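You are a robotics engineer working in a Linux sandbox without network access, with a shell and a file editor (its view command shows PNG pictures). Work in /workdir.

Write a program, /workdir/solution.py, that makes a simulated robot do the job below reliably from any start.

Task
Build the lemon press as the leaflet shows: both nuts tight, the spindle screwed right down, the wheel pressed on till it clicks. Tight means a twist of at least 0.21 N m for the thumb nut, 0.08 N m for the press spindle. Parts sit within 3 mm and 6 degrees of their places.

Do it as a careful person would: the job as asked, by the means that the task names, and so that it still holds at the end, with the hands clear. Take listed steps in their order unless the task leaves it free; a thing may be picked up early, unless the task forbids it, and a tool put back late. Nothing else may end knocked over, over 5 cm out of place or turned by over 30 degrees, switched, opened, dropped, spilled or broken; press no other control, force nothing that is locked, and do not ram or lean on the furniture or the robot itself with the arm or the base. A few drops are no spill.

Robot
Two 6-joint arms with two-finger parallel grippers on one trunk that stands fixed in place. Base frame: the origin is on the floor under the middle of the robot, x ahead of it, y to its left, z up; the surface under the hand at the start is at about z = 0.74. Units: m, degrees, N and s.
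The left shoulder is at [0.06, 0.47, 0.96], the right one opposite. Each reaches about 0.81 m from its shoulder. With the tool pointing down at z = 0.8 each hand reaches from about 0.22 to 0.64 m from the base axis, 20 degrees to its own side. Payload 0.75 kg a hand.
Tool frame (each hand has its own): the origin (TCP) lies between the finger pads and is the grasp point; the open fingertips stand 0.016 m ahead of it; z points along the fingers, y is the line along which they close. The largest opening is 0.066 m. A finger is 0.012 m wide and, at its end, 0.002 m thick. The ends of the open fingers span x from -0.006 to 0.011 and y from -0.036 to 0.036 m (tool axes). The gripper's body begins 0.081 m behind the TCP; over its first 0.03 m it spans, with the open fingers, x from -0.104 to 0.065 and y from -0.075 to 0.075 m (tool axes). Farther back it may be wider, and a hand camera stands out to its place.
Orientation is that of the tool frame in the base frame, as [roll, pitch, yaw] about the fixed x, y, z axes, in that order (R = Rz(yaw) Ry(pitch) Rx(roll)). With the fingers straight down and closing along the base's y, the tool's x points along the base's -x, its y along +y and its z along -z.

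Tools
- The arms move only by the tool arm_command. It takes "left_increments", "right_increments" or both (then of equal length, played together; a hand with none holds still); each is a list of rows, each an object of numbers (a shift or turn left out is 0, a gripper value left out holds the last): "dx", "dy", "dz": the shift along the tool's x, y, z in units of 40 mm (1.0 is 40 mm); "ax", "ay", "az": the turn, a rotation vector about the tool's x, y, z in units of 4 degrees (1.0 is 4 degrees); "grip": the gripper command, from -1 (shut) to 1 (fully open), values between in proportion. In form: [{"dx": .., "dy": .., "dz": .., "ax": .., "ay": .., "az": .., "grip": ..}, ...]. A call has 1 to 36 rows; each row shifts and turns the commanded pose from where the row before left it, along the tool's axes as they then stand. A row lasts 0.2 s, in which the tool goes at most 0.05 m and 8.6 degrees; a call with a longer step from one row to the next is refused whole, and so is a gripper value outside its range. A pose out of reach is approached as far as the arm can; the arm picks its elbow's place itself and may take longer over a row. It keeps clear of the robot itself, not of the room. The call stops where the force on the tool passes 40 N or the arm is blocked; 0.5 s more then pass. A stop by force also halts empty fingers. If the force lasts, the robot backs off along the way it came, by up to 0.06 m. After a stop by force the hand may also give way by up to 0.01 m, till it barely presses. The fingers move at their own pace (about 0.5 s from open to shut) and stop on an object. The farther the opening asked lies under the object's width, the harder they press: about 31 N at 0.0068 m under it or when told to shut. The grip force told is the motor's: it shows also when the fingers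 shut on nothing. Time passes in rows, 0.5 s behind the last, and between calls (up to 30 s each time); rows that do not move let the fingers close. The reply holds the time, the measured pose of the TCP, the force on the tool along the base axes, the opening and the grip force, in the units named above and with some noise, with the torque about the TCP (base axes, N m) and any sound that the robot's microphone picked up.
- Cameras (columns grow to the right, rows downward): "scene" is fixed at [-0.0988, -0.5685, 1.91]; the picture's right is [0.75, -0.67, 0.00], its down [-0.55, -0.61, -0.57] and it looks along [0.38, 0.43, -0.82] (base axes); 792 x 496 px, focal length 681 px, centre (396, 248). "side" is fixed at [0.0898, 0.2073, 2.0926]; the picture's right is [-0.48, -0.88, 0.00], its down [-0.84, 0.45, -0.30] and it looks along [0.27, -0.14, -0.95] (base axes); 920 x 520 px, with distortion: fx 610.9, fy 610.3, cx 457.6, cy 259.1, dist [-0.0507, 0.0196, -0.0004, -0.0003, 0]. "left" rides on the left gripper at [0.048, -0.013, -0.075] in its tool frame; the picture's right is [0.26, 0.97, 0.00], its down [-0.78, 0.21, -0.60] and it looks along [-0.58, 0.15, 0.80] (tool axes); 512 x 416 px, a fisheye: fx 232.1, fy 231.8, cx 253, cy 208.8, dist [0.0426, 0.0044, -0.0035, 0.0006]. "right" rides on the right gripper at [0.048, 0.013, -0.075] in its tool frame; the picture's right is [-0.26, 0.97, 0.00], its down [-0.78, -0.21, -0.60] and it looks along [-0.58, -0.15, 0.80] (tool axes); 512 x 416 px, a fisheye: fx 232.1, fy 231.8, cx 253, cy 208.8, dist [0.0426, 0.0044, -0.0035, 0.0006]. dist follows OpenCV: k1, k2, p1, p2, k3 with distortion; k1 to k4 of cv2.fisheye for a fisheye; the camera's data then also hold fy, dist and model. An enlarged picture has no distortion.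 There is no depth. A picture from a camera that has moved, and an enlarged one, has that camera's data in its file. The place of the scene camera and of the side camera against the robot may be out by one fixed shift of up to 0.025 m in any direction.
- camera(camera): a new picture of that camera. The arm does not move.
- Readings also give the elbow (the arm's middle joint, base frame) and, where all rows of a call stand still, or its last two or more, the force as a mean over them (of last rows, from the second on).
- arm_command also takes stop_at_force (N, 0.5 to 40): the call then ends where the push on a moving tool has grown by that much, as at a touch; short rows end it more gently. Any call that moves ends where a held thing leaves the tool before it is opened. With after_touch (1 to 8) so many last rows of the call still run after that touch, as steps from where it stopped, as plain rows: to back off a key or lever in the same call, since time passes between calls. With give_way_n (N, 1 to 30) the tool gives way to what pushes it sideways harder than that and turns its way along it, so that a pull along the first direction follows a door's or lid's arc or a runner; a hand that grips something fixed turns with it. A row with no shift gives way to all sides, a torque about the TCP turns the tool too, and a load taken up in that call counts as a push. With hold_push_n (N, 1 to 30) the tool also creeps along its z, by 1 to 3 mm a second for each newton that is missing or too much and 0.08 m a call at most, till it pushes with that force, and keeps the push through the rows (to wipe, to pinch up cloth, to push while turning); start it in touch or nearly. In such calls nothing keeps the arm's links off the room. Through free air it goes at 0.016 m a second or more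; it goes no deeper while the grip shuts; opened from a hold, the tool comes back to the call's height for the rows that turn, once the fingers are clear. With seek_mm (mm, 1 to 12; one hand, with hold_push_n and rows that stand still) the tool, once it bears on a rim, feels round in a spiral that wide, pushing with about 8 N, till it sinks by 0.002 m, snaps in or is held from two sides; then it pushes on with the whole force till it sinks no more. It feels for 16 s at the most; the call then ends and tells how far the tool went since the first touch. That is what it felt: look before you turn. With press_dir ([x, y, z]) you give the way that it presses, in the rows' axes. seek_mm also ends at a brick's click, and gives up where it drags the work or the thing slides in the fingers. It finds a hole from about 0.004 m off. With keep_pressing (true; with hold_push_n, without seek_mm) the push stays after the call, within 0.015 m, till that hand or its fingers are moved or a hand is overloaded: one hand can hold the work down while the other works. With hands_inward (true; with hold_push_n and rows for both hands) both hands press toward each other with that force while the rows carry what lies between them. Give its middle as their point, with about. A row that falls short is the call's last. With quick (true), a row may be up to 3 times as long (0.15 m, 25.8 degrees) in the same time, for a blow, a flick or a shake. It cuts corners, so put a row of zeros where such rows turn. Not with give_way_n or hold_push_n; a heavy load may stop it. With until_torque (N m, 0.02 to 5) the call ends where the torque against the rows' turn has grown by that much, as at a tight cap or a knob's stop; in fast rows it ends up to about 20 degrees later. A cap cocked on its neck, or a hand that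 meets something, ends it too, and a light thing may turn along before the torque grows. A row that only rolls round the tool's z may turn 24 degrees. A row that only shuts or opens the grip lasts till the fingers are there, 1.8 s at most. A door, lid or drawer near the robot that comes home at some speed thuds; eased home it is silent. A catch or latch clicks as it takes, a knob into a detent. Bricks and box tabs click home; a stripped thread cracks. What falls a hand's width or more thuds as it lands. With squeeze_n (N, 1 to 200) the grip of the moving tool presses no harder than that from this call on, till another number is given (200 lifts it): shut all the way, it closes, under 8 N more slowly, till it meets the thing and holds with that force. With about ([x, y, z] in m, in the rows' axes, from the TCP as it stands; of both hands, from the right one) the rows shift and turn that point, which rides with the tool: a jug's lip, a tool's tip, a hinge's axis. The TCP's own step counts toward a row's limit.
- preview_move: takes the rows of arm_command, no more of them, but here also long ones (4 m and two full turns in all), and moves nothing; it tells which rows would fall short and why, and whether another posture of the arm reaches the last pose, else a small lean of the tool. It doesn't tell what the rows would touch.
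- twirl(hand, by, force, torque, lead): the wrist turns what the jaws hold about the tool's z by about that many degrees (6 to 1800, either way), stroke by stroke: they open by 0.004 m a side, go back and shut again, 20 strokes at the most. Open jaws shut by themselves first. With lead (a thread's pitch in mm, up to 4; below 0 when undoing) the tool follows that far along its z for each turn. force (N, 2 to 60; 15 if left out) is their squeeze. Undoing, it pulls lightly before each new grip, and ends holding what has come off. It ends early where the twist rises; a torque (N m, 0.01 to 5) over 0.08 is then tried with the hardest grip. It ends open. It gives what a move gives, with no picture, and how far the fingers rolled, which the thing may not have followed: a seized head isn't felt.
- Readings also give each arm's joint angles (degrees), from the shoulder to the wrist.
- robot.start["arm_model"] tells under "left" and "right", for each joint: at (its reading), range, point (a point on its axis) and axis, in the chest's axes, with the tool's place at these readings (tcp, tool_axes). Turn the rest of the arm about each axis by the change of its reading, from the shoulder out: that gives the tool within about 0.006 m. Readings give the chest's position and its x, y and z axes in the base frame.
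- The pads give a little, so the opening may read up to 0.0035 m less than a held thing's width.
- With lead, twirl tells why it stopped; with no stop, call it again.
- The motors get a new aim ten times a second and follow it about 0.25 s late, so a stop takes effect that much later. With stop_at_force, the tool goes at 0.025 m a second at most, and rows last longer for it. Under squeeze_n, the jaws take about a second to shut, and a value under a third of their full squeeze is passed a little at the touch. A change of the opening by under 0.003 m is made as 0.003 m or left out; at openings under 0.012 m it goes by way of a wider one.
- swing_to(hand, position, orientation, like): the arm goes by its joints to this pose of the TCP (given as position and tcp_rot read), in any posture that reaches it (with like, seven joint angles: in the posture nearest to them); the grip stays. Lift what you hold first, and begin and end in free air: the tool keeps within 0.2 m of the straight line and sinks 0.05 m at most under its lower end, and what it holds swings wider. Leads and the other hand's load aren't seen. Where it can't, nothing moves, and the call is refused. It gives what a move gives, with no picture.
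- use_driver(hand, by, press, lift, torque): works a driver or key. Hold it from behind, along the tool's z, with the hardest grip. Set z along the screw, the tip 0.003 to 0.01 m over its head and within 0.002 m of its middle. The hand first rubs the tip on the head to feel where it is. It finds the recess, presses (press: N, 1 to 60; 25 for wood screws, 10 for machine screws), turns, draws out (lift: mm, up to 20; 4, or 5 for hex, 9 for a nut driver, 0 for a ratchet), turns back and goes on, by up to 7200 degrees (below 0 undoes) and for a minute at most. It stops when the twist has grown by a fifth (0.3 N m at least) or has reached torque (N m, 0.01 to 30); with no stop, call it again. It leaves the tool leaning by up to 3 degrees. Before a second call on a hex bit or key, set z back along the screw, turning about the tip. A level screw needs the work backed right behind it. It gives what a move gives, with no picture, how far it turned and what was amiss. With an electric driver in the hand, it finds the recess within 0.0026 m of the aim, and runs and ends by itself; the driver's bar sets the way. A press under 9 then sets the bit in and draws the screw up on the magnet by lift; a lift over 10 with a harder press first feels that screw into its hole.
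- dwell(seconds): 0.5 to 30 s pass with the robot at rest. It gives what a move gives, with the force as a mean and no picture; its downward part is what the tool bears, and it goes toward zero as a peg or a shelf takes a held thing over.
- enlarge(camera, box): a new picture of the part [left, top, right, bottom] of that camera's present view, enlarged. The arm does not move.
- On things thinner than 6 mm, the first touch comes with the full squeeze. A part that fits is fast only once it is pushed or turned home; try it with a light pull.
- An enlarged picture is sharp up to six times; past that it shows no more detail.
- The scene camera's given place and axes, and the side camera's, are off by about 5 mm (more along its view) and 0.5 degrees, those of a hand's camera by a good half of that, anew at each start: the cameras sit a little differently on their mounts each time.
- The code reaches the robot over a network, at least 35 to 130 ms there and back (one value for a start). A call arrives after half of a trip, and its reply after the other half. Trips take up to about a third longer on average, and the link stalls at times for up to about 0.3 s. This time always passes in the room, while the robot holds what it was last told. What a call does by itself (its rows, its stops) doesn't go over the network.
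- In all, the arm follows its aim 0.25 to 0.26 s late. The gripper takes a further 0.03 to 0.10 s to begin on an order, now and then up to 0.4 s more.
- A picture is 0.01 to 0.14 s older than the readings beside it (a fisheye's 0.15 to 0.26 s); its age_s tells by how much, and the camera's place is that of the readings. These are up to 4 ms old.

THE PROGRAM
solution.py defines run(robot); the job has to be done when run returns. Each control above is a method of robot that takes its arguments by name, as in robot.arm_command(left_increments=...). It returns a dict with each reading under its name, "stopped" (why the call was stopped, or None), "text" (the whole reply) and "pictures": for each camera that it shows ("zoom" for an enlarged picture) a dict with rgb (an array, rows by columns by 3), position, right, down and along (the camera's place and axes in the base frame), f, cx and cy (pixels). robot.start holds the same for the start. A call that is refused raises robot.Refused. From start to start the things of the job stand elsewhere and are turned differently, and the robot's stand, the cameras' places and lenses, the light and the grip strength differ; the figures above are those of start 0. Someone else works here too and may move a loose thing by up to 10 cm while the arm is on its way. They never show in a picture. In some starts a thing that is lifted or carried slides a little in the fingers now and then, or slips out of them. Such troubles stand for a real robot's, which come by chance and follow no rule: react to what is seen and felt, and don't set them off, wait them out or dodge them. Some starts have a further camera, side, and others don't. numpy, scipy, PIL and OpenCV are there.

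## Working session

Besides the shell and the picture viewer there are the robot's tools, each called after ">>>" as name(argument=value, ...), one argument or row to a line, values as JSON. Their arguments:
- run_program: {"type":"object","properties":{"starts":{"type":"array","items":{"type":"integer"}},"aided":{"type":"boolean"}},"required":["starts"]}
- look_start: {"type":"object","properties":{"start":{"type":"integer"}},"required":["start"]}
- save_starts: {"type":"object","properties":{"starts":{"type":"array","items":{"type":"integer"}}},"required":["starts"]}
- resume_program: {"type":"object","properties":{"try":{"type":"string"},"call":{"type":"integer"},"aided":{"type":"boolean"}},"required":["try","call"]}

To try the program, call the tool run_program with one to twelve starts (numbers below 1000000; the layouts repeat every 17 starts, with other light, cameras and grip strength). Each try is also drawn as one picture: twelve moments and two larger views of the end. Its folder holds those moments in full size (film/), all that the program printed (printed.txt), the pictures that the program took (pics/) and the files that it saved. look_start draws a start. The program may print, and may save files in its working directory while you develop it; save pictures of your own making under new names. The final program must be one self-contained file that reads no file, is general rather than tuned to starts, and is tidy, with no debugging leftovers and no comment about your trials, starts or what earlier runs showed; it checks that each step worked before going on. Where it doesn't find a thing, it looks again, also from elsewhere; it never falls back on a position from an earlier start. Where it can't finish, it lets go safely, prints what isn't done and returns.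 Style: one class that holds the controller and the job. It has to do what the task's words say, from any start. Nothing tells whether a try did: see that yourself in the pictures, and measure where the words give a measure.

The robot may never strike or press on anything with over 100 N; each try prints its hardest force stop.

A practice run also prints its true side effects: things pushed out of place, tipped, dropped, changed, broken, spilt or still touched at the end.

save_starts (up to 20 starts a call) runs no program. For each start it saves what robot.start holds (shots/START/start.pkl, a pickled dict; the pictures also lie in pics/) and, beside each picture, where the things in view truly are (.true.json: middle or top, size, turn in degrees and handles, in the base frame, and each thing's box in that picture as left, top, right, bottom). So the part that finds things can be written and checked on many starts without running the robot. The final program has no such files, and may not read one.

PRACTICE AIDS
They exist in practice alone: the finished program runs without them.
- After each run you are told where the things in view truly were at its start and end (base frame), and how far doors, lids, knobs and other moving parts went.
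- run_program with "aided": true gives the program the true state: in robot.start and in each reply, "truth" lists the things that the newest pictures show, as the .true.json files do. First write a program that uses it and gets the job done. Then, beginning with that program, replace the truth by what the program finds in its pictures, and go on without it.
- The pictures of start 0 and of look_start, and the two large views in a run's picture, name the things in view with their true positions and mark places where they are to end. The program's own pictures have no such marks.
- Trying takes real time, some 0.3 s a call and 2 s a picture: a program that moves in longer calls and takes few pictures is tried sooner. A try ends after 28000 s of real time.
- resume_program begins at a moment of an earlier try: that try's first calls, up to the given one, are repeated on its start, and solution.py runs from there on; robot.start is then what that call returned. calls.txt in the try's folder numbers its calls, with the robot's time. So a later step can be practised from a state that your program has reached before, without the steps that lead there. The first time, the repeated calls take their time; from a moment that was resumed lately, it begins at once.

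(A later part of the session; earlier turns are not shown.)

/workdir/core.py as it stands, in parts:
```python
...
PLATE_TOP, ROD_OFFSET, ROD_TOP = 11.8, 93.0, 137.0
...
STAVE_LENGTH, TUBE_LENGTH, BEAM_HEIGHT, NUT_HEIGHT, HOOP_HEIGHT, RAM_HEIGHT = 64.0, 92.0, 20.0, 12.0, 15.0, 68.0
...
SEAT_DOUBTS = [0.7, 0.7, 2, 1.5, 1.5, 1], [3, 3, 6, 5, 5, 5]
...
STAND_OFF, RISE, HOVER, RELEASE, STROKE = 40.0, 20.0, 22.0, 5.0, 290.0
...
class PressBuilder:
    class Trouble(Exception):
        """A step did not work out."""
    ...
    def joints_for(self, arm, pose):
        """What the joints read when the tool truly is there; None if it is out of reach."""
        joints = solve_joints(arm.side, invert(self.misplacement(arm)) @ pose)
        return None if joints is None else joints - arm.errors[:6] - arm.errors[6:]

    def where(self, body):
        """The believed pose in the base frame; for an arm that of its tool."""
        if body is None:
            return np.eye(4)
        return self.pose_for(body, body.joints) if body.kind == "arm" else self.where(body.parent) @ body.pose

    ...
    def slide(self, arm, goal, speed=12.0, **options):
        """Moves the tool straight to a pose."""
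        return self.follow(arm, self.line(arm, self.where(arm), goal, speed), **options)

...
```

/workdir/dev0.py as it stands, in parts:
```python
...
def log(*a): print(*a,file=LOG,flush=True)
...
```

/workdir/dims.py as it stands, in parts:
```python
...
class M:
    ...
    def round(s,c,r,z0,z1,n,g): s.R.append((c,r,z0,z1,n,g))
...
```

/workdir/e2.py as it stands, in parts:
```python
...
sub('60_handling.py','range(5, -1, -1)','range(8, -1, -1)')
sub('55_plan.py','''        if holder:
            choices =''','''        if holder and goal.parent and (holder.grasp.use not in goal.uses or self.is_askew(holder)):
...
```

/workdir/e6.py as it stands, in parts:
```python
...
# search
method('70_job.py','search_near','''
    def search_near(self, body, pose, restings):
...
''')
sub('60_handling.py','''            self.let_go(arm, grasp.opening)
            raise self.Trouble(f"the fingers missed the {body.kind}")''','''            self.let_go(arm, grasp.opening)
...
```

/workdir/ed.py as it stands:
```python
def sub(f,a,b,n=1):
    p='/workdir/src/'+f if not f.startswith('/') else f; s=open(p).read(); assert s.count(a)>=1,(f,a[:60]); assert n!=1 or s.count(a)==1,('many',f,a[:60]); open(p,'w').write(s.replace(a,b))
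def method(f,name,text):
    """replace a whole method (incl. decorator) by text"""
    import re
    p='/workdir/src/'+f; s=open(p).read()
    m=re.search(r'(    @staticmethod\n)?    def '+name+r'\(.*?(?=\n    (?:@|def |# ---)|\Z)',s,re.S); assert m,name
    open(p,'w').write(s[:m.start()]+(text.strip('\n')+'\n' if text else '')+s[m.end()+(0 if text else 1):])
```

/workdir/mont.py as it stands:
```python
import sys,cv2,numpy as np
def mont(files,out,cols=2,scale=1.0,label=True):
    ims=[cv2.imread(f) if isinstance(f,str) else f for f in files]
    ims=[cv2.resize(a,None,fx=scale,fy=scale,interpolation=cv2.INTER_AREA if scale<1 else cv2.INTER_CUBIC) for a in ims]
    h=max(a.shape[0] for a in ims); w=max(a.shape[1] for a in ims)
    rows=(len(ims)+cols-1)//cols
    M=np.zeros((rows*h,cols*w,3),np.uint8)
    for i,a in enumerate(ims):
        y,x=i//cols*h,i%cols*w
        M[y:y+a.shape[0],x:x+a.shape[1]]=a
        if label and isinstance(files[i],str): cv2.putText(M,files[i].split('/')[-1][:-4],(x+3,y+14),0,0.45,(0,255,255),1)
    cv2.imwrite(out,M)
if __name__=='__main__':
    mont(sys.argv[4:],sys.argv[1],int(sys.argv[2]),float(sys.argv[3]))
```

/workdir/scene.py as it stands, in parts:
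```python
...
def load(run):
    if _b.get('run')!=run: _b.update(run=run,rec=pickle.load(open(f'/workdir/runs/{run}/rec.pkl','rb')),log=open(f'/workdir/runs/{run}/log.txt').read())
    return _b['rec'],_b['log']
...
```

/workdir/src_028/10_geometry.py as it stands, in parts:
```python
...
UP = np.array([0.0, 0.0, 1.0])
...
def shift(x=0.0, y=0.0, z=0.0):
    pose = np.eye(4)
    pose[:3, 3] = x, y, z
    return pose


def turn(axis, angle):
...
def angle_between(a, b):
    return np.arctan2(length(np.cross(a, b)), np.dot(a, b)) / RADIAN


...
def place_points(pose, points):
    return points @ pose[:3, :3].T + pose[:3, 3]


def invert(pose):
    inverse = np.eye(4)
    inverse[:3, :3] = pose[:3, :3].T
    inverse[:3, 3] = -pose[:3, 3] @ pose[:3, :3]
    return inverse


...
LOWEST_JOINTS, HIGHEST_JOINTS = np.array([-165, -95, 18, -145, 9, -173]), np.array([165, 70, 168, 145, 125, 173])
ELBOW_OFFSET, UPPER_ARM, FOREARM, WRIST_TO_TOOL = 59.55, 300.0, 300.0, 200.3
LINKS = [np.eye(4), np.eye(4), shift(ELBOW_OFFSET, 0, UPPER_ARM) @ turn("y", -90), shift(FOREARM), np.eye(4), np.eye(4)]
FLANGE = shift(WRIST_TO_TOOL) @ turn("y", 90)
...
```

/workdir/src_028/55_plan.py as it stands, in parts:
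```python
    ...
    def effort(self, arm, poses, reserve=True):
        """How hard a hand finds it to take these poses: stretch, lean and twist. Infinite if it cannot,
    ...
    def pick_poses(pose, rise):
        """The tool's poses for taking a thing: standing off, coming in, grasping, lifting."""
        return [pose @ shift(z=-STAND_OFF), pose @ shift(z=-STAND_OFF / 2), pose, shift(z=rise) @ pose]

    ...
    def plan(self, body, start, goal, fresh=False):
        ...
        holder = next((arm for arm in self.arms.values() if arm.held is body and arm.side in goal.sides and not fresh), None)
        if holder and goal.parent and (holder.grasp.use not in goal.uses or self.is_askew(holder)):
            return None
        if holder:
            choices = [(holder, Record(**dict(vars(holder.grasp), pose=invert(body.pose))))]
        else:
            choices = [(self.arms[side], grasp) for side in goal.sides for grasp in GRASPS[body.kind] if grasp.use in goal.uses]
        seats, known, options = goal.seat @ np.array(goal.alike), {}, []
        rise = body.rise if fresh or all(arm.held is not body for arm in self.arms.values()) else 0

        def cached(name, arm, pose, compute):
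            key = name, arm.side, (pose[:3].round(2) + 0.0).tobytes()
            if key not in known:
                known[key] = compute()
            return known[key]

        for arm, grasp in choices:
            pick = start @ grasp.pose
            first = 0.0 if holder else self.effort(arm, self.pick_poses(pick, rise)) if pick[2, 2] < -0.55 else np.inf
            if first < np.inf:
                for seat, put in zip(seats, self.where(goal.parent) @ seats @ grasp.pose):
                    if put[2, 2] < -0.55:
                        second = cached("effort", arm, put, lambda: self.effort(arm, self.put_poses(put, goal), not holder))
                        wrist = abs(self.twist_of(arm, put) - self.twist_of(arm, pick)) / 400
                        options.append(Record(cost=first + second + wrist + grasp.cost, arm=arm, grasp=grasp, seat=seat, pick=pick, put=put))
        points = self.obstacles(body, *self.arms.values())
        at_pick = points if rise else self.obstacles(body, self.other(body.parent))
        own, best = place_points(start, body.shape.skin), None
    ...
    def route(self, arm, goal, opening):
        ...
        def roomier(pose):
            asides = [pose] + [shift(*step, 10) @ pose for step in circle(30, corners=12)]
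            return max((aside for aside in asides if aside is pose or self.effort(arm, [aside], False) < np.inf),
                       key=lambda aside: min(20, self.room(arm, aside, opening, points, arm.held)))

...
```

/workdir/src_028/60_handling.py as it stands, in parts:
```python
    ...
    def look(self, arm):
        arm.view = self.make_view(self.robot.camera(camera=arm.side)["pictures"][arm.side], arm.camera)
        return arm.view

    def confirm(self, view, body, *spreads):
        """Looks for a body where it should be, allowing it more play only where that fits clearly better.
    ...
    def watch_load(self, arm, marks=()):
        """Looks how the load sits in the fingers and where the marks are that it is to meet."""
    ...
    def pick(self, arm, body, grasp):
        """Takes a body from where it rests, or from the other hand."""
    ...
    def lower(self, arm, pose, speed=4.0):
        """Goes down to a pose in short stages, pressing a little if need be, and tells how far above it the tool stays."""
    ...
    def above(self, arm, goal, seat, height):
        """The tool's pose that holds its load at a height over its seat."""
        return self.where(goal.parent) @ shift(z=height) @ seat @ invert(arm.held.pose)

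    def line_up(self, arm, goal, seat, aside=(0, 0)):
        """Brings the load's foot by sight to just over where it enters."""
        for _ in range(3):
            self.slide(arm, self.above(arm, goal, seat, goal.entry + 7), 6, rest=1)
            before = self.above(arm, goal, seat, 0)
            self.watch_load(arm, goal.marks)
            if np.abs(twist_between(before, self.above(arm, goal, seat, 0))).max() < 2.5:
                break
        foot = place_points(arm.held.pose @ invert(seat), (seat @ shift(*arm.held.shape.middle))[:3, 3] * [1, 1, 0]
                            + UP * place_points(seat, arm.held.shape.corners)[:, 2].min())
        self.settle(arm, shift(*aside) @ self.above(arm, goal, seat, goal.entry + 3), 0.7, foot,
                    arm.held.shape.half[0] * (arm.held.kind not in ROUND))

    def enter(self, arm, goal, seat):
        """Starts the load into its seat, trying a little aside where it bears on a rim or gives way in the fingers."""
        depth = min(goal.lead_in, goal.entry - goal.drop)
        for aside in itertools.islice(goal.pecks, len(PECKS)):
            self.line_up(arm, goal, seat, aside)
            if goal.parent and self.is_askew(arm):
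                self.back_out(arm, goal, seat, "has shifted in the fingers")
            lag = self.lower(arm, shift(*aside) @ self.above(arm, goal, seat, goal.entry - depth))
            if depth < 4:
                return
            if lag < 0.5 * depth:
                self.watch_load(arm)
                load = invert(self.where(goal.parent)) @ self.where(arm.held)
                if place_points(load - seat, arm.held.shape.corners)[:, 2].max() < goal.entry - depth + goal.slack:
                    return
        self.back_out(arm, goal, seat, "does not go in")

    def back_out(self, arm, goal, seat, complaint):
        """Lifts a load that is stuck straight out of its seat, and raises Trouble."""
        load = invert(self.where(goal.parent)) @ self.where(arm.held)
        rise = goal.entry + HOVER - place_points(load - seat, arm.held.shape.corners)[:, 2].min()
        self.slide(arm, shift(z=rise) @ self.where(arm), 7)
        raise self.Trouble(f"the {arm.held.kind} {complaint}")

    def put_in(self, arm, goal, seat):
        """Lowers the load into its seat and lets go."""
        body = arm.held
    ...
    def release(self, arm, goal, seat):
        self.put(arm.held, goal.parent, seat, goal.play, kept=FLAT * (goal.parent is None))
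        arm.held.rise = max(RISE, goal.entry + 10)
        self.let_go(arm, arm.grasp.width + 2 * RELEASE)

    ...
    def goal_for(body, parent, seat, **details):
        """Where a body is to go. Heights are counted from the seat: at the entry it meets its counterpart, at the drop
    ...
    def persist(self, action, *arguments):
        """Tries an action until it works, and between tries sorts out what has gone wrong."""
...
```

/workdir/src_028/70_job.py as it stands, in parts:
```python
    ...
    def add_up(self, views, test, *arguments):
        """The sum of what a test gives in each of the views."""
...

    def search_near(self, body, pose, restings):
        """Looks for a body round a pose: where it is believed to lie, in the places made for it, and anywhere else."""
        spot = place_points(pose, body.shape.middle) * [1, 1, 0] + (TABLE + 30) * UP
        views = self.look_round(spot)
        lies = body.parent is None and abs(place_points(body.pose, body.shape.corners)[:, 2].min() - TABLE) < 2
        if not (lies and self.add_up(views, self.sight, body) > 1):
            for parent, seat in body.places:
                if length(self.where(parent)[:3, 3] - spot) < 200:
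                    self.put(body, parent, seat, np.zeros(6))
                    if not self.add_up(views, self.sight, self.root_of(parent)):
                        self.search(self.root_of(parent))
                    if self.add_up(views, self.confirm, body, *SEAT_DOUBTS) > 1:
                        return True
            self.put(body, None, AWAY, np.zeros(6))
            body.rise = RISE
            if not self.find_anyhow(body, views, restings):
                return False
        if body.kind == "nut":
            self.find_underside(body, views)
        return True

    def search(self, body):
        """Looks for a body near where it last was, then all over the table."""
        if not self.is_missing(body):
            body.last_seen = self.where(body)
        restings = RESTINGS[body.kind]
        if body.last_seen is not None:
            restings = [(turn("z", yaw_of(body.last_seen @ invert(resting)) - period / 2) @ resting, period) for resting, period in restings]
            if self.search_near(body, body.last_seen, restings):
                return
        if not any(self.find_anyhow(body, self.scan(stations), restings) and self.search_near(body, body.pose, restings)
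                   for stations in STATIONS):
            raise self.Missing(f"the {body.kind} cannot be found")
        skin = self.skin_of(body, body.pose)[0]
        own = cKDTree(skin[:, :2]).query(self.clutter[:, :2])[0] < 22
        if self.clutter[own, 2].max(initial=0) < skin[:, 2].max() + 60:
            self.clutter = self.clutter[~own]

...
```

```bash
cd /workdir && for r in 019_start18 019_start22 021_start53 026_start104 026_start105 026_start107; do echo == $r; awk '/===== fit_beam/{f=1} /===== fit_nuts/{f=0} f' runs/$r/log.txt | grep -B7 -A1 "sticks" | grep -v "confirm tube\|confirm pan" | cut -c1-150; done; grep -h "sticks\|does not go in" runs/019_*/log.txt runs/02[0169]_*/log.txt | awk '{print $4,$5,$6,$7,$8}' | sort | uniq -c
```

```text
== 019_start18
  [548] settle R -> None miss [-0.2 -0.9 -3.3] n4 
 [549] lower R -> -2.23 miss [ 0.3 -0.9 -2.2] n1 
 [550] confirm beam -> True [-0.1  0.   0.   0.   0.1 -0. ] [0.99, [0.55, 0.86, 0.16]] 
 [553] lower R -> 11.13 miss [ 1.2 -0.4 11.1] n3 
 TROUBLE put_in the beam sticks on its way in
[554 t824]> recover
== 019_start22
  [558] settle R -> None miss [ 0.2 -0.2 -2.8] n4 
 [560] lower R -> -2.39 miss [ 0.4 -0.4 -2.4] n2 
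 [561] confirm beam -> True [ 0.1  0.   0.1  0.2 -0.  -0. ] [0.98, [0.56, 0.84, 0.15]] 
 [563] lower R -> 18.55 miss [ 1.2  0.7 18.5] n2 
 TROUBLE put_in the beam sticks on its way in
[564 t818]> recover
== 021_start53
  [530] settle R -> None miss [-0.3 -1.  -5. ] n4 
 [531] lower R -> 0.59 miss [-0.1 -0.7  0.6] n1 
 [532] confirm beam -> True [-0.1  0.   0.1 -0.   0.1  0. ] [0.99, [0.59, 0.89, 0.1]] 
 [535] lower R -> 10.82 miss [ 0.6 -0.4 10.8] n3 
 TROUBLE put_in the beam sticks on its way in
[536 t752]> recover
== 026_start104
  [529] settle R -> None miss [-0.3 -0.1  0.9] n0 
 [530] lower R -> 1.08 miss [0.1 0.3 1.1] n1 
 [531] confirm beam -> True [ 0.2  0.  -0.2  0.1 -0.2 -0.1] [0.98, [0.61, 0.89, 0.11]] 
 [533] lower R -> 19.80 miss [ 0.5  0.4 19.8] n2 
 TROUBLE put_in the beam sticks on its way in
[534 t821]> recover
== 026_start105
  [516] settle R -> None miss [0.2 0.  0.2] n2 
 [517] lower R -> -2.38 miss [ 0.6 -0.  -2.4] n1 
 [518] confirm beam -> True [-0.  -0.   0.  -0.1  0.4 -0. ] [0.88, [0.66, 0.86, 0.16]] 
 [521] lower R -> 10.96 miss [ 0.2  1.7 11. ] n3 
 TROUBLE put_in the beam sticks on its way in
[522 t784]> recover
== 026_start107
  [524] settle R -> None miss [ 0.2 -0.5 -0.1] n3 
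 [525] lower R -> -4.38 miss [ 1.  -1.4 -4.4] n1 
 [526] confirm beam -> True [ 0.2  0.   0.2 -0.  -0.2  0. ] [0.99, [0.59, 0.87, 0.17]] 
 [528] lower R -> 19.63 miss [ 1.1  0.3 19.6] n2 
 TROUBLE put_in the beam sticks on its way in
[529 t798]> recover
      7 beam sticks on its way
      1 ram does not go in
      3 ram sticks on its way
      4 spindle sticks before its thread
      1 stave does not go in
      1 stave sticks on its way
```

```bash
cd /workdir && export OMP_NUM_THREADS=1 && cat > t82.py <<'E'
import pickle,numpy as np,re,sys,subprocess
for run,a,b in (('019_start18',548,555),('019_start22',558,565),('021_start53',530,537),('026_start104',529,535),('026_start105',516,523),('026_start107',524,530),('029_start110',0,0)):
    if not a:
        t=open(f'runs/{run}/log.txt').read(); t=t[t.index('== fit_beam'):]; a=int(re.findall(r'\[(\d+)\] lower',t)[0])-1; b=a+7
    rec=pickle.load(open(f'runs/{run}/rec.pkl','rb')); print('==',run,[l[:90] for l in open(f'runs/{run}/log.txt') if f'[{b}] confirm beam' in l])
    for k in range(a,b):
        r=rec[k]
        if r['call']!='camera': print(k,len(r['args'].get('right_increments',[])),r['right_position'],r['right_tcp_rot'],r['right_force'],r['right_ft_torque'],r['right_grip_width'])
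E
python3 t82.py
```

```text
== 019_start18 [' [555] confirm beam -> True [-0.3 -0.1 -0.1 -0.2 -2.3  0.2] [0.77, [0.56, 0.88, 0.05]] \n']
548 3 [0.3358, 0.0142, 0.8966] [-179.2, 11.7, -90.2] [4.0, 6.0, -3.9] [0.07, -0.01, 0.0] 0.0298
549 3 [0.3363, 0.0141, 0.8876] [-178.9, 11.9, -90.3] [0.9, 3.5, -0.1] [0.01, 0.13, 0.02] 0.0298
551 3 [0.3368, 0.0146, 0.874] [-178.8, 12.0, -90.1] [1.1, 1.5, 1.0] [0.06, 0.07, 0.04] 0.0299
552 2 [0.3369, 0.0147, 0.8734] [-178.6, 12.4, -90.1] [-2.7, -7.4, 18.7] [-0.32, 0.18, 0.06] 0.0298
553 1 [0.337, 0.0147, 0.8731] [-178.6, 13.0, -90.1] [-4.9, -10.2, 22.6] [-0.27, 0.27, 0.04] 0.0298
554 8 [0.3352, 0.0139, 0.9095] [-179.1, 12.1, -90.1] [0.1, -1.0, -7.2] [0.09, -0.05, 0.0] 0.0298
== 019_start22 [' [565] confirm beam -> True [ 0.1  0.   0.2 -0.1 -0.3  0.1] [0.98, [0.55, 0.84, 0.13]] \n']
558 3 [0.3397, 0.0224, 0.9029] [174.8, 12.9, -96.1] [-1.5, -1.9, -1.8] [-0.14, 0.05, 0.01] 0.0298
559 3 [0.3405, 0.023, 0.9005] [175.5, 13.1, -95.6] [4.0, 4.8, -1.5] [-0.21, 0.11, 0.01] 0.0298
560 1 [0.34, 0.022, 0.8929] [176.1, 13.0, -95.8] [3.5, 5.7, -2.4] [-0.1, 0.15, 0.07] 0.0298
562 4 [0.3403, 0.0218, 0.8863] [175.7, 13.0, -95.8] [-2.0, -2.7, 11.2] [-0.41, 0.14, 0.13] 0.0298
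563 1 [0.3409, 0.0232, 0.8861] [175.6, 13.6, -95.8] [-1.9, -5.8, 19.0] [-0.46, 0.21, 0.18] 0.0298
564 7 [0.3409, 0.0216, 0.9135] [174.9, 12.4, -95.6] [-0.2, 0.4, -6.3] [0.1, -0.03, 0.0] 0.0298
== 021_start53 [' [537] confirm beam -> True [-0.3 -0.1  0.1 -0.1 -2.   0.1] [0.81, [0.6, 0.88, 0.05]] \n']
530 3 [0.3351, 0.0553, 0.901] [-177.9, 13.7, -84.9] [3.1, 4.3, -4.4] [0.04, -0.05, -0.02] 0.0297
531 2 [0.3352, 0.0557, 0.8965] [-177.9, 14.2, -84.8] [1.8, 4.4, -2.8] [-0.07, -0.02, -0.05] 0.0297
533 4 [0.3357, 0.0561, 0.8831] [-178.3, 14.5, -84.8] [-0.8, -0.8, 1.7] [0.07, 0.09, 0.06] 0.03
534 3 [0.3357, 0.056, 0.8789] [-178.0, 14.8, -84.8] [-3.7, -9.3, 18.4] [-0.27, 0.28, 0.09] 0.0297
535 1 [0.3358, 0.0562, 0.8787] [-177.8, 15.0, -84.8] [-5.2, -13.2, 21.4] [-0.33, 0.28, 0.09] 0.0297
536 8 [0.333, 0.0554, 0.9135] [-178.4, 13.9, -84.9] [1.2, 1.2, -5.4] [0.09, -0.05, 0.01] 0.0297
== 026_start104 [' [535] confirm beam -> True [-0.1  0.   0.1  0.   0.5 -0. ] [0.94, [0.61, 0.89, 0.11]] \n']
530 3 [0.3344, 0.0536, 0.8956] [-178.3, 14.5, -84.6] [0.6, 2.3, -0.9] [-0.1, 0.06, 0.0] 0.0299
532 3 [0.3348, 0.0535, 0.8868] [-177.8, 14.8, -84.6] [0.1, -1.5, 13.5] [-0.28, 0.18, 0.07] 0.0299
533 1 [0.3348, 0.0536, 0.8868] [-177.7, 14.9, -84.5] [-3.8, -7.2, 11.4] [-0.16, 0.06, 0.05] 0.0299
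534 7 [0.3332, 0.0518, 0.9123] [-178.6, 13.8, -84.7] [1.7, 1.2, -6.4] [0.15, -0.03, -0.04] 0.0299
== 026_start105 [' [523] confirm beam -> True [ 0.3 -0.  -0.1  0.4 -5.2  0.3] [0.63, [0.64, 0.71, 0.22], 0.9']
516 3 [0.3213, 0.0233, 0.9029] [177.6, 2.3, -90.7] [1.9, 4.1, -2.8] [-0.14, 0.05, 0.0] 0.0299
517 4 [0.3216, 0.0233, 0.8903] [177.5, 1.9, -90.6] [2.2, 3.0, -0.2] [-0.05, 0.1, 0.11] 0.0299
519 3 [0.3213, 0.0246, 0.8799] [177.8, 1.8, -90.4] [1.3, 3.1, 2.7] [-0.35, 0.11, 0.05] 0.0294
520 3 [0.3211, 0.0252, 0.8763] [178.0, 2.2, -90.5] [-0.2, 2.3, 18.6] [-0.52, 0.07, 0.02] 0.0299
521 1 [0.3211, 0.0251, 0.8762] [178.3, 2.7, -90.5] [0.6, 1.5, 20.2] [-0.48, 0.07, 0.07] 0.0299
522 8 [0.3209, 0.024, 0.9153] [177.5, 2.0, -90.6] [0.4, 0.3, -6.1] [0.12, -0.05, -0.02] 0.0299
== 026_start107 [' [530] confirm beam -> True [-0.2  0.  -0.2  0.1 -0.4  0.1] [0.99, [0.58, 0.87, 0.2]] \n']
524 3 [0.34, 0.0205, 0.9029] [176.2, 13.2, -95.6] [4.0, 5.7, -2.3] [-0.15, 0.08, 0.02] 0.0298
525 4 [0.3408, 0.0196, 0.8887] [175.9, 12.8, -95.6] [0.2, 0.9, -1.8] [-0.13, 0.07, 0.02] 0.0298
527 2 [0.3411, 0.0215, 0.8847] [176.4, 13.5, -95.6] [-1.2, -4.1, 15.6] [-0.43, 0.2, 0.13] 0.0298
528 1 [0.3411, 0.0214, 0.8846] [176.7, 14.0, -95.6] [-0.1, -6.4, 21.0] [-0.37, 0.24, 0.06] 0.0298
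529 7 [0.34, 0.0212, 0.9129] [176.3, 12.9, -95.2] [0.4, 0.5, -6.3] [0.14, -0.03, -0.03] 0.0298
== 029_start110 []
533 3 [0.3269, 0.0264, 0.9036] [-178.1, 0.7, -89.6] [4.0, 7.9, -4.2] [-0.03, -0.01, 0.01] 0.0297
534 4 [0.326, 0.0261, 0.8895] [-178.4, 0.5, -89.8] [0.9, 2.7, -1.9] [-0.07, 0.05, 0.01] 0.0297
536 3 [0.3264, 0.0264, 0.8835] [-178.1, 0.5, -89.8] [-0.1, -1.3, 15.0] [-0.31, 0.13, 0.0] 0.0297
537 1 [0.3255, 0.0264, 0.8676] [-178.0, 0.0, -89.6] [0.5, 2.2, -1.3] [0.01, 0.03, -0.01] 0.0297
538 2 [0.3256, 0.0263, 0.8657] [-178.2, 0.7, -89.5] [4.2, 9.4, 1.1] [-0.33, 0.08, 0.01] 0.0297
539 1 [0.326, 0.0262, 0.865] [-178.2, 0.8, -89.6] [4.2, 9.5, -0.9] [-0.1, 0.03, -0.01] 0.0399
```

```bash
cd /workdir && export OMP_NUM_THREADS=1 && python3 - <<'E'
from ed import *
method('55_plan.py','effort','''    def effort(self, arm, poses, reserve=1.0):
        """How hard a hand finds it to take these poses: stretch, lean and twist. Infinite if it cannot,
        or if its joints keep less than this share of the usual reserve for corrections."""
        joints, least = [], np.inf
        for pose in poses:
            joints.append(self.joints_for(arm, pose))
            if joints[-1] is None:
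                return np.inf
            least = min(least, *np.minimum(joints[-1] - LOWEST_JOINTS, HIGHEST_JOINTS - joints[-1]) / JOINT_RESERVE)
            if least < reserve:
                return np.inf
        _, _, elbow, roll, pitch, twist = np.abs(joints).T
        return ((max(0, 55 - elbow.min()) / 22) ** 2 + (angle_between(poses[0][:3, 2], -UP) / 40) ** 2
                + (twist.max() / 170) ** 4 + (roll.max() / 90) ** 2 + max(0, 30 - pitch.min()) / 15 + 6 * max(0, 1 - least) ** 0.5)
''')
sub('10_geometry.py','ELBOW_OFFSET, UPPER_ARM','JOINT_RESERVE = np.array([5, 4, 9, 5, 5, 5])\nELBOW_OFFSET, UPPER_ARM') if open('src/10_geometry.py').read().count('ELBOW_OFFSET, UPPER_ARM')==1 else sub('10_geometry.py','\nELBOW_OFFSET, UPPER_ARM, FOREARM','\nJOINT_RESERVE = np.array([5, 4, 9, 5, 5, 5])\nELBOW_OFFSET, UPPER_ARM, FOREARM')
sub('55_plan.py','''            first = 0.0 if holder else self.effort(arm, self.pick_poses(pick, rise)) if pick[2, 2] < -0.55 else np.inf
''','''            first = 0.0 if holder else self.effort(arm, self.pick_poses(pick, rise), reserve) if pick[2, 2] < -0.55 else np.inf
''')
sub('55_plan.py','''        rise = body.rise if fresh or all(arm.held is not body for arm in self.arms.values()) else 0
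''','''        rise = body.rise if fresh or all(arm.held is not body for arm in self.arms.values()) else 0
        reserve = 0.3 if "shift" in goal.uses else 1.0
''')
sub('55_plan.py','self.effort(arm, [aside], False)','self.effort(arm, [aside], 0)')
method('60_handling.py','back_out','''    def back_out(self, arm, goal, seat, complaint):
        """Lifts a load that is stuck straight out of its seat until it shows clear of it, and raises Trouble."""
        for _ in range(3):
            clear = self.corner_heights(arm.held, goal, seat).min() - goal.entry
            if clear < HOVER / 2:
                self.slide(arm, shift(z=HOVER - clear) @ self.where(arm), 7)
                self.watch_load(arm)
        raise self.Trouble(f"the {arm.held.kind} {complaint}")
''')
sub('60_handling.py','''    def line_up(self''','''    def corner_heights(self, body, goal, seat):
        """How far each corner of a body is above where it lies in its seat."""
        return place_points(invert(self.where(goal.parent)) @ self.where(body) - seat, body.shape.corners)[:, 2]

    def line_up(self''')
sub('60_handling.py','''                load = invert(self.where(goal.parent)) @ self.where(arm.held)
                if place_points(load - seat, arm.held.shape.corners)[:, 2].max() < goal.entry - depth + goal.slack:
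''','''                if self.corner_heights(arm.held, goal, seat).max() < goal.entry - depth + goal.slack:
''')
sub('70_job.py','''    def search_near(self, body, pose, restings):
        """Looks for a body round a pose: where it is believed to lie, in the places made for it, and anywhere else."""''','''    def search_near(self, body, pose, restings, spotted=False):
        """Looks for a body round a pose: where it is believed to lie or has just been spotted, in the places made
        for it, and anywhere else."""''')
sub('70_job.py','if not (lies and self.add_up(views, self.sight, body) > 1):','if not ((lies or spotted) and self.add_up(views, self.sight, body) > 1):')
sub('70_job.py','self.search_near(body, body.pose, restings)\n','self.search_near(body, body.pose, restings, True)\n')
E
grep -n JOINT_RESERVE src/*.py; ls runs/029_start109/after*; cat > cfg_b.py <<'E'
RESUME='/workdir/runs/029_start109/after_fit_tubes_517.pkl'
def beam_trials(b):
    height = PLATE_TOP + TUBE_LENGTH; beam=b.beam
    def go(kind,aside,yaw):
        def fin(arm,goal,seat):
            s=seat@turn('z',yaw); goal.pecks=itertools.cycle([aside]); b.enter(arm,goal,s); lag=0
            if kind=='lower':
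                lag=b.lower(arm,shift(*aside)@b.above(arm,goal,s,-1.5),6)
                if lag>4.5:
                    b.watch_load(arm); h=b.corner_heights(beam,goal,seat); print('   stuck',h.min().round(1),h.max().round(1))
                    b.slide(arm,b.where(arm))
            b.release(arm,goal,seat); v=b.look(arm)
            for m in goal.marks: b.confirm(v,m)
            ok=b.confirm(v,beam,*SEAT_DOUBTS,[1,1,15,2,3,1]); h=b.corner_heights(beam,goal,seat)
            print(kind,aside,yaw,'lag',round(lag,1),ok,h.min().round(1),h.max().round(1),b.robot.rec[-3].get('heard'),len(b.robot.rec),flush=True)
        goal=b.goal_for(beam,b.base,shift(z=height),entry=ROD_TOP-height,marks=[b.base,b.pan,*b.tubes],play=[0.3,0.3,0.2,0.2,0.1,0.2],finish=fin,loose=True)
        b.persist(b.carry,beam,goal)
    for aside,yaw in (((1.5,0),0),((-1.5,0),0),((0,1.5),0),((0,-1.5),0),((1,0),.7),((-1,0),.7),((0,0),0)):
        for kind in ('lower','free'): go(kind,aside,yaw)
STEPS=[beam_trials]
E
python3 build.py dev0.py dev1.py cfg_b.py
```

```text
src/10_geometry.py:104:JOINT_RESERVE = np.array([5, 4, 9, 5, 5, 5])
src/55_plan.py:56:            least = min(least, *np.minimum(joints[-1] - LOWEST_JOINTS, HIGHEST_JOINTS - joints[-1]) / JOINT_RESERVE)
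runs/029_start109/after_fit_hoop_398.pkl
runs/029_start109/after_fit_pan_133.pkl
runs/029_start109/after_fit_ram_424.pkl
runs/029_start109/after_fit_staves_374.pkl
runs/029_start109/after_fit_tubes_517.pkl
runs/029_start109/after_survey_32.pkl
```

>>> resume_program(
  try="029_start109",
  call=517,
)

```text
start 109: the program ran to its end; ended at 1654 s after 616 calls; force stops 0; side effects: none; picture: runs/030_start109/film.png
truly, at the start (base frame, m): press base middle [0.5, 0.007, 0.808], turned -97.0 degrees; juice pan middle [0.376, -0.239, 0.75], turned 91.0 degrees; stave middle [0.375, 0.343, 0.777], turned -88.0 degrees; stave middle [0.377, 0.309, 0.777], turned -88.0 degrees; stave middle [0.378, 0.276, 0.777], turned -88.0 degrees; stave middle [0.379, 0.242, 0.777], turned -88.0 degrees; stave middle [0.381, 0.208, 0.777], turned -88.0 degrees; stave middle [0.427, 0.345, 0.777], turned -88.0 degrees; stave middle [0.429, 0.311, 0.777], turned -88.0 degrees; stave middle [0.43, 0.278, 0.777], turned -88.0 degrees; stave middle [0.431, 0.244, 0.777], turned -88.0 degrees; stave middle [0.432, 0.21, 0.777], turned -88.0 degrees; spacer tube middle [0.71, -0.204, 0.792], turned -104.0 degrees; spacer tube middle [0.697, -0.257, 0.792], turned -104.0 degrees; hoop middle [0.551, 0.238, 0.747], turned -83.0 degrees; press ram middle [0.622, 0.36, 0.774], turned -75.0 degrees
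truly, at the end (base frame, m): press base middle [0.366, 0.072, 0.808], turned -82.0 degrees; juice pan middle [0.353, 0.07, 0.762], turned -82.0 degrees; stave middle [0.402, 0.053, 0.788], turned -118.0 degrees; stave middle [0.384, 0.036, 0.788], turned 26.0 degrees; stave middle [0.359, 0.032, 0.788], turned -10.0 degrees; stave middle [0.338, 0.044, 0.788], turned -46.0 degrees; stave middle [0.327, 0.067, 0.788], turned -82.0 degrees; stave middle [0.331, 0.091, 0.788], turned -118.0 degrees; stave middle [0.348, 0.108, 0.788], turned -155.0 degrees; stave middle [0.373, 0.112, 0.788], turned -10.0 degrees; stave middle [0.395, 0.1, 0.788], turned -46.0 degrees; stave middle [0.406, 0.078, 0.788], turned -82.0 degrees; spacer tube middle [0.353, 0.165, 0.798], turned -63.0 degrees; spacer tube middle [0.38, -0.02, 0.798], turned -102.0 degrees; hoop middle [0.366, 0.072, 0.815], turned -109.0 degrees; press ram middle [0.366, 0.072, 0.802], turned -112.0 degrees
lower (1.5, 0) 0 lag 1.4 True -1.1 6.3 None 28
free (1.5, 0) 0 lag 0 True -1.0 -0.5 None 53
lower (-1.5, 0) 0 lag 1.7 True -0.3 0.2 None 145
free (-1.5, 0) 0 lag 0 True -0.6 -0.2 None 169
lower (0, 1.5) 0 lag 1.6 True -1.0 -0.5 None 192
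free (0, 1.5) 0 lag 0 True -0.7 -0.3 None 215
lower (0, -1.5) 0 lag 1.5 True -0.6 -0.3 None 249
free (0, -1.5) 0 lag 0 True -0.9 -0.4 None 282
   stuck 6.5 13.4
lower (1, 0) 0.7 lag 11.2 True -0.2 19.2 None 310
free (1, 0) 0.7 lag 0 True 9.8 35.1 None 346
lower (-1, 0) 0.7 lag 1.8 True -0.5 0.3 None 534
free (-1, 0) 0.7 lag 0 True -0.8 -0.0 None 566
lower (0, 0) 0 lag 1.2 True -0.8 -0.1 None 594
free (0, 0) 0 lag 0 True -1.0 -0.2 None 617
DONE
peak MB 182
real 1397 robot 1653.6
```

```bash
cd /workdir; grep -n "TROUBLE\|> pick\|> search\|> put_\|> set_aside\|lower" runs/030_start109/log.txt | cut -c1-140 | head -120; python3 show.py 030_start109 27 306 309 345 -n 2 -s 1.2
```

```text
3:[0 t0]> pick R beam .
27:[20] lower R -> -4.74 miss [-0.7 -0.9 -4.7] n1 
29:[24] lower R -> 1.38 miss [0.4 0.8 1.4] n3 
37:[27 t858]> pick L beam .
63:[48] lower L -> -2.63 miss [-0.6 -0.7 -2.6] n1 
72:[52 t893]> pick L beam .
97:[75] lower L -> 7.27 miss [ 0.5 -1.1  7.3] n2 
105:[83] lower L -> 6.74 miss [ 1.1 -0.8  6.7] n2 
113:[91] lower L -> 7.21 miss [ 1.9 -1.7  7.2] n2 
121:[99] lower L -> 7.39 miss [ 0.8 -1.3  7.4] n2 
129:[105] lower L -> 7.22 miss [ 0.6 -0.7  7.2] n2 
137:[113] lower L -> 7.42 miss [ 2.2 -1.2  7.4] n2 
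145:[118] lower L -> 6.29 miss [ 1.1 -1.1  6.3] n2 
153:[126] lower L -> 5.75 miss [ 1.1 -1.2  5.8] n2 
170:[138] lower L -> -1.61 miss [ 0.8  1.1 -1.6] n1 
172:[141] lower L -> 1.67 miss [1.7 0.4 1.7] n2 
180:[144 t999]> pick L beam .
205:[164] lower L -> 2.14 miss [0.4 0.2 2.1] n2 
214:[168 t1027]> pick L beam .
239:[184] lower L -> -0.86 miss [-1.  -0.6 -0.9] n1 
241:[188] lower L -> 1.59 miss [-0.2 -1.1  1.6] n3 
249:[191 t1053]> pick L beam .
274:[210] lower L -> -0.30 miss [-1.1 -1.4 -0.3] n1 
283:[214 t1080]> pick L beam .
308:[235] lower L -> 6.84 miss [ 1.1 -0.7  6.8] n2 
316:[242] lower L -> -2.56 miss [-1.1  0.8 -2.6] n1 
318:[245] lower L -> 1.48 miss [0.1 0.5 1.5] n2 
326:[248 t1120]> pick L beam .
351:[270] lower L -> 6.89 miss [ 1.4 -0.9  6.9] n2 
359:[277] lower L -> -2.24 miss [-0.7  1.2 -2.2] n1 
368:[281 t1158]> pick L beam .
393:[300] lower L -> -2.14 miss [-0.8  0.4 -2.1] n1 
395:[304] lower L -> 11.22 miss [ 0.2 -0.1 11.2] n3 
404:[309 t1190]> pick L beam .
429:[329] lower L -> 1.58 miss [ 0.2 -0.3  1.6] n2 
438:[337] lower L -> 1.54 miss [-0.4 -0.7  1.5] n1 
447:[341] lower L -> 0.38 miss [ 0.4 -0.3  0.4] n1 
456:[345 t1231]> pick L beam .
466: TROUBLE pick the arm was stopped: stopped in row 10 (left hand): the held thing left the tool; the commanded pose is now the measured o
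467:[355 t1247]> search beam
479:[362 t1261]> pick L beam .
497:TROUBLE travel the arm was stopped: stopped in row 5 (left hand): the held thing left the tool; the commanded pose is now the measured o
498:[377 t1285]> search beam
510:[384 t1297]> pick L beam .
528:TROUBLE travel the arm was stopped: stopped in row 5 (left hand): the held thing left the tool; the commanded pose is now the measured o
529:[397 t1317]> search beam
541:[404 t1330]> pick L beam .
559:TROUBLE travel the arm was stopped: stopped in row 5 (left hand): the held thing left the tool; the commanded pose is now the measured o
560:[417 t1350]> search beam
572:[424 t1363]> pick L beam .
590:TROUBLE travel the arm was stopped: stopped in row 5 (left hand): the held thing left the tool; the commanded pose is now the measured o
591:[440 t1389]> search beam
603:[447 t1402]> pick L beam .
613: TROUBLE pick the arm was stopped: stopped in row 9 (left hand): the held thing left the tool; the commanded pose is now the measured on
614:[459 t1422]> search beam
626:[467 t1438]> pick L beam .
646: TROUBLE line_up the arm was stopped: stopped in row 4 (left hand): the held thing left the tool; the commanded pose is now the measured
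647:[481 t1461]> search beam
659:[488 t1474]> pick L beam .
671:TROUBLE travel the arm was stopped: stopped in row 5 (left hand): the held thing left the tool; the commanded pose is now the measured o
672:[502 t1500]> search beam
686:[509 t1512]> pick L beam .
709:[527] lower L -> -1.43 miss [-0.1  1.1 -1.4] n1 
711:[530] lower L -> 1.83 miss [1.  0.2 1.8] n2 
719:[533 t1553]> pick L beam .
744:[555] lower L -> 1.13 miss [-0.9 -0.9  1.1] n1 
753:[561] lower L -> 1.70 miss [0.2 0.1 1.7] n1 
762:[565 t1591]> pick L beam .
787:[587] lower L -> -1.08 miss [-0.7 -0.4 -1.1] n1 
789:[590] lower L -> 1.23 miss [-0.3 -0.7  1.2] n2 
797:[593 t1625]> pick L beam .
822:[612] lower L -> -1.45 miss [-0.7  0.6 -1.5] n1 
```

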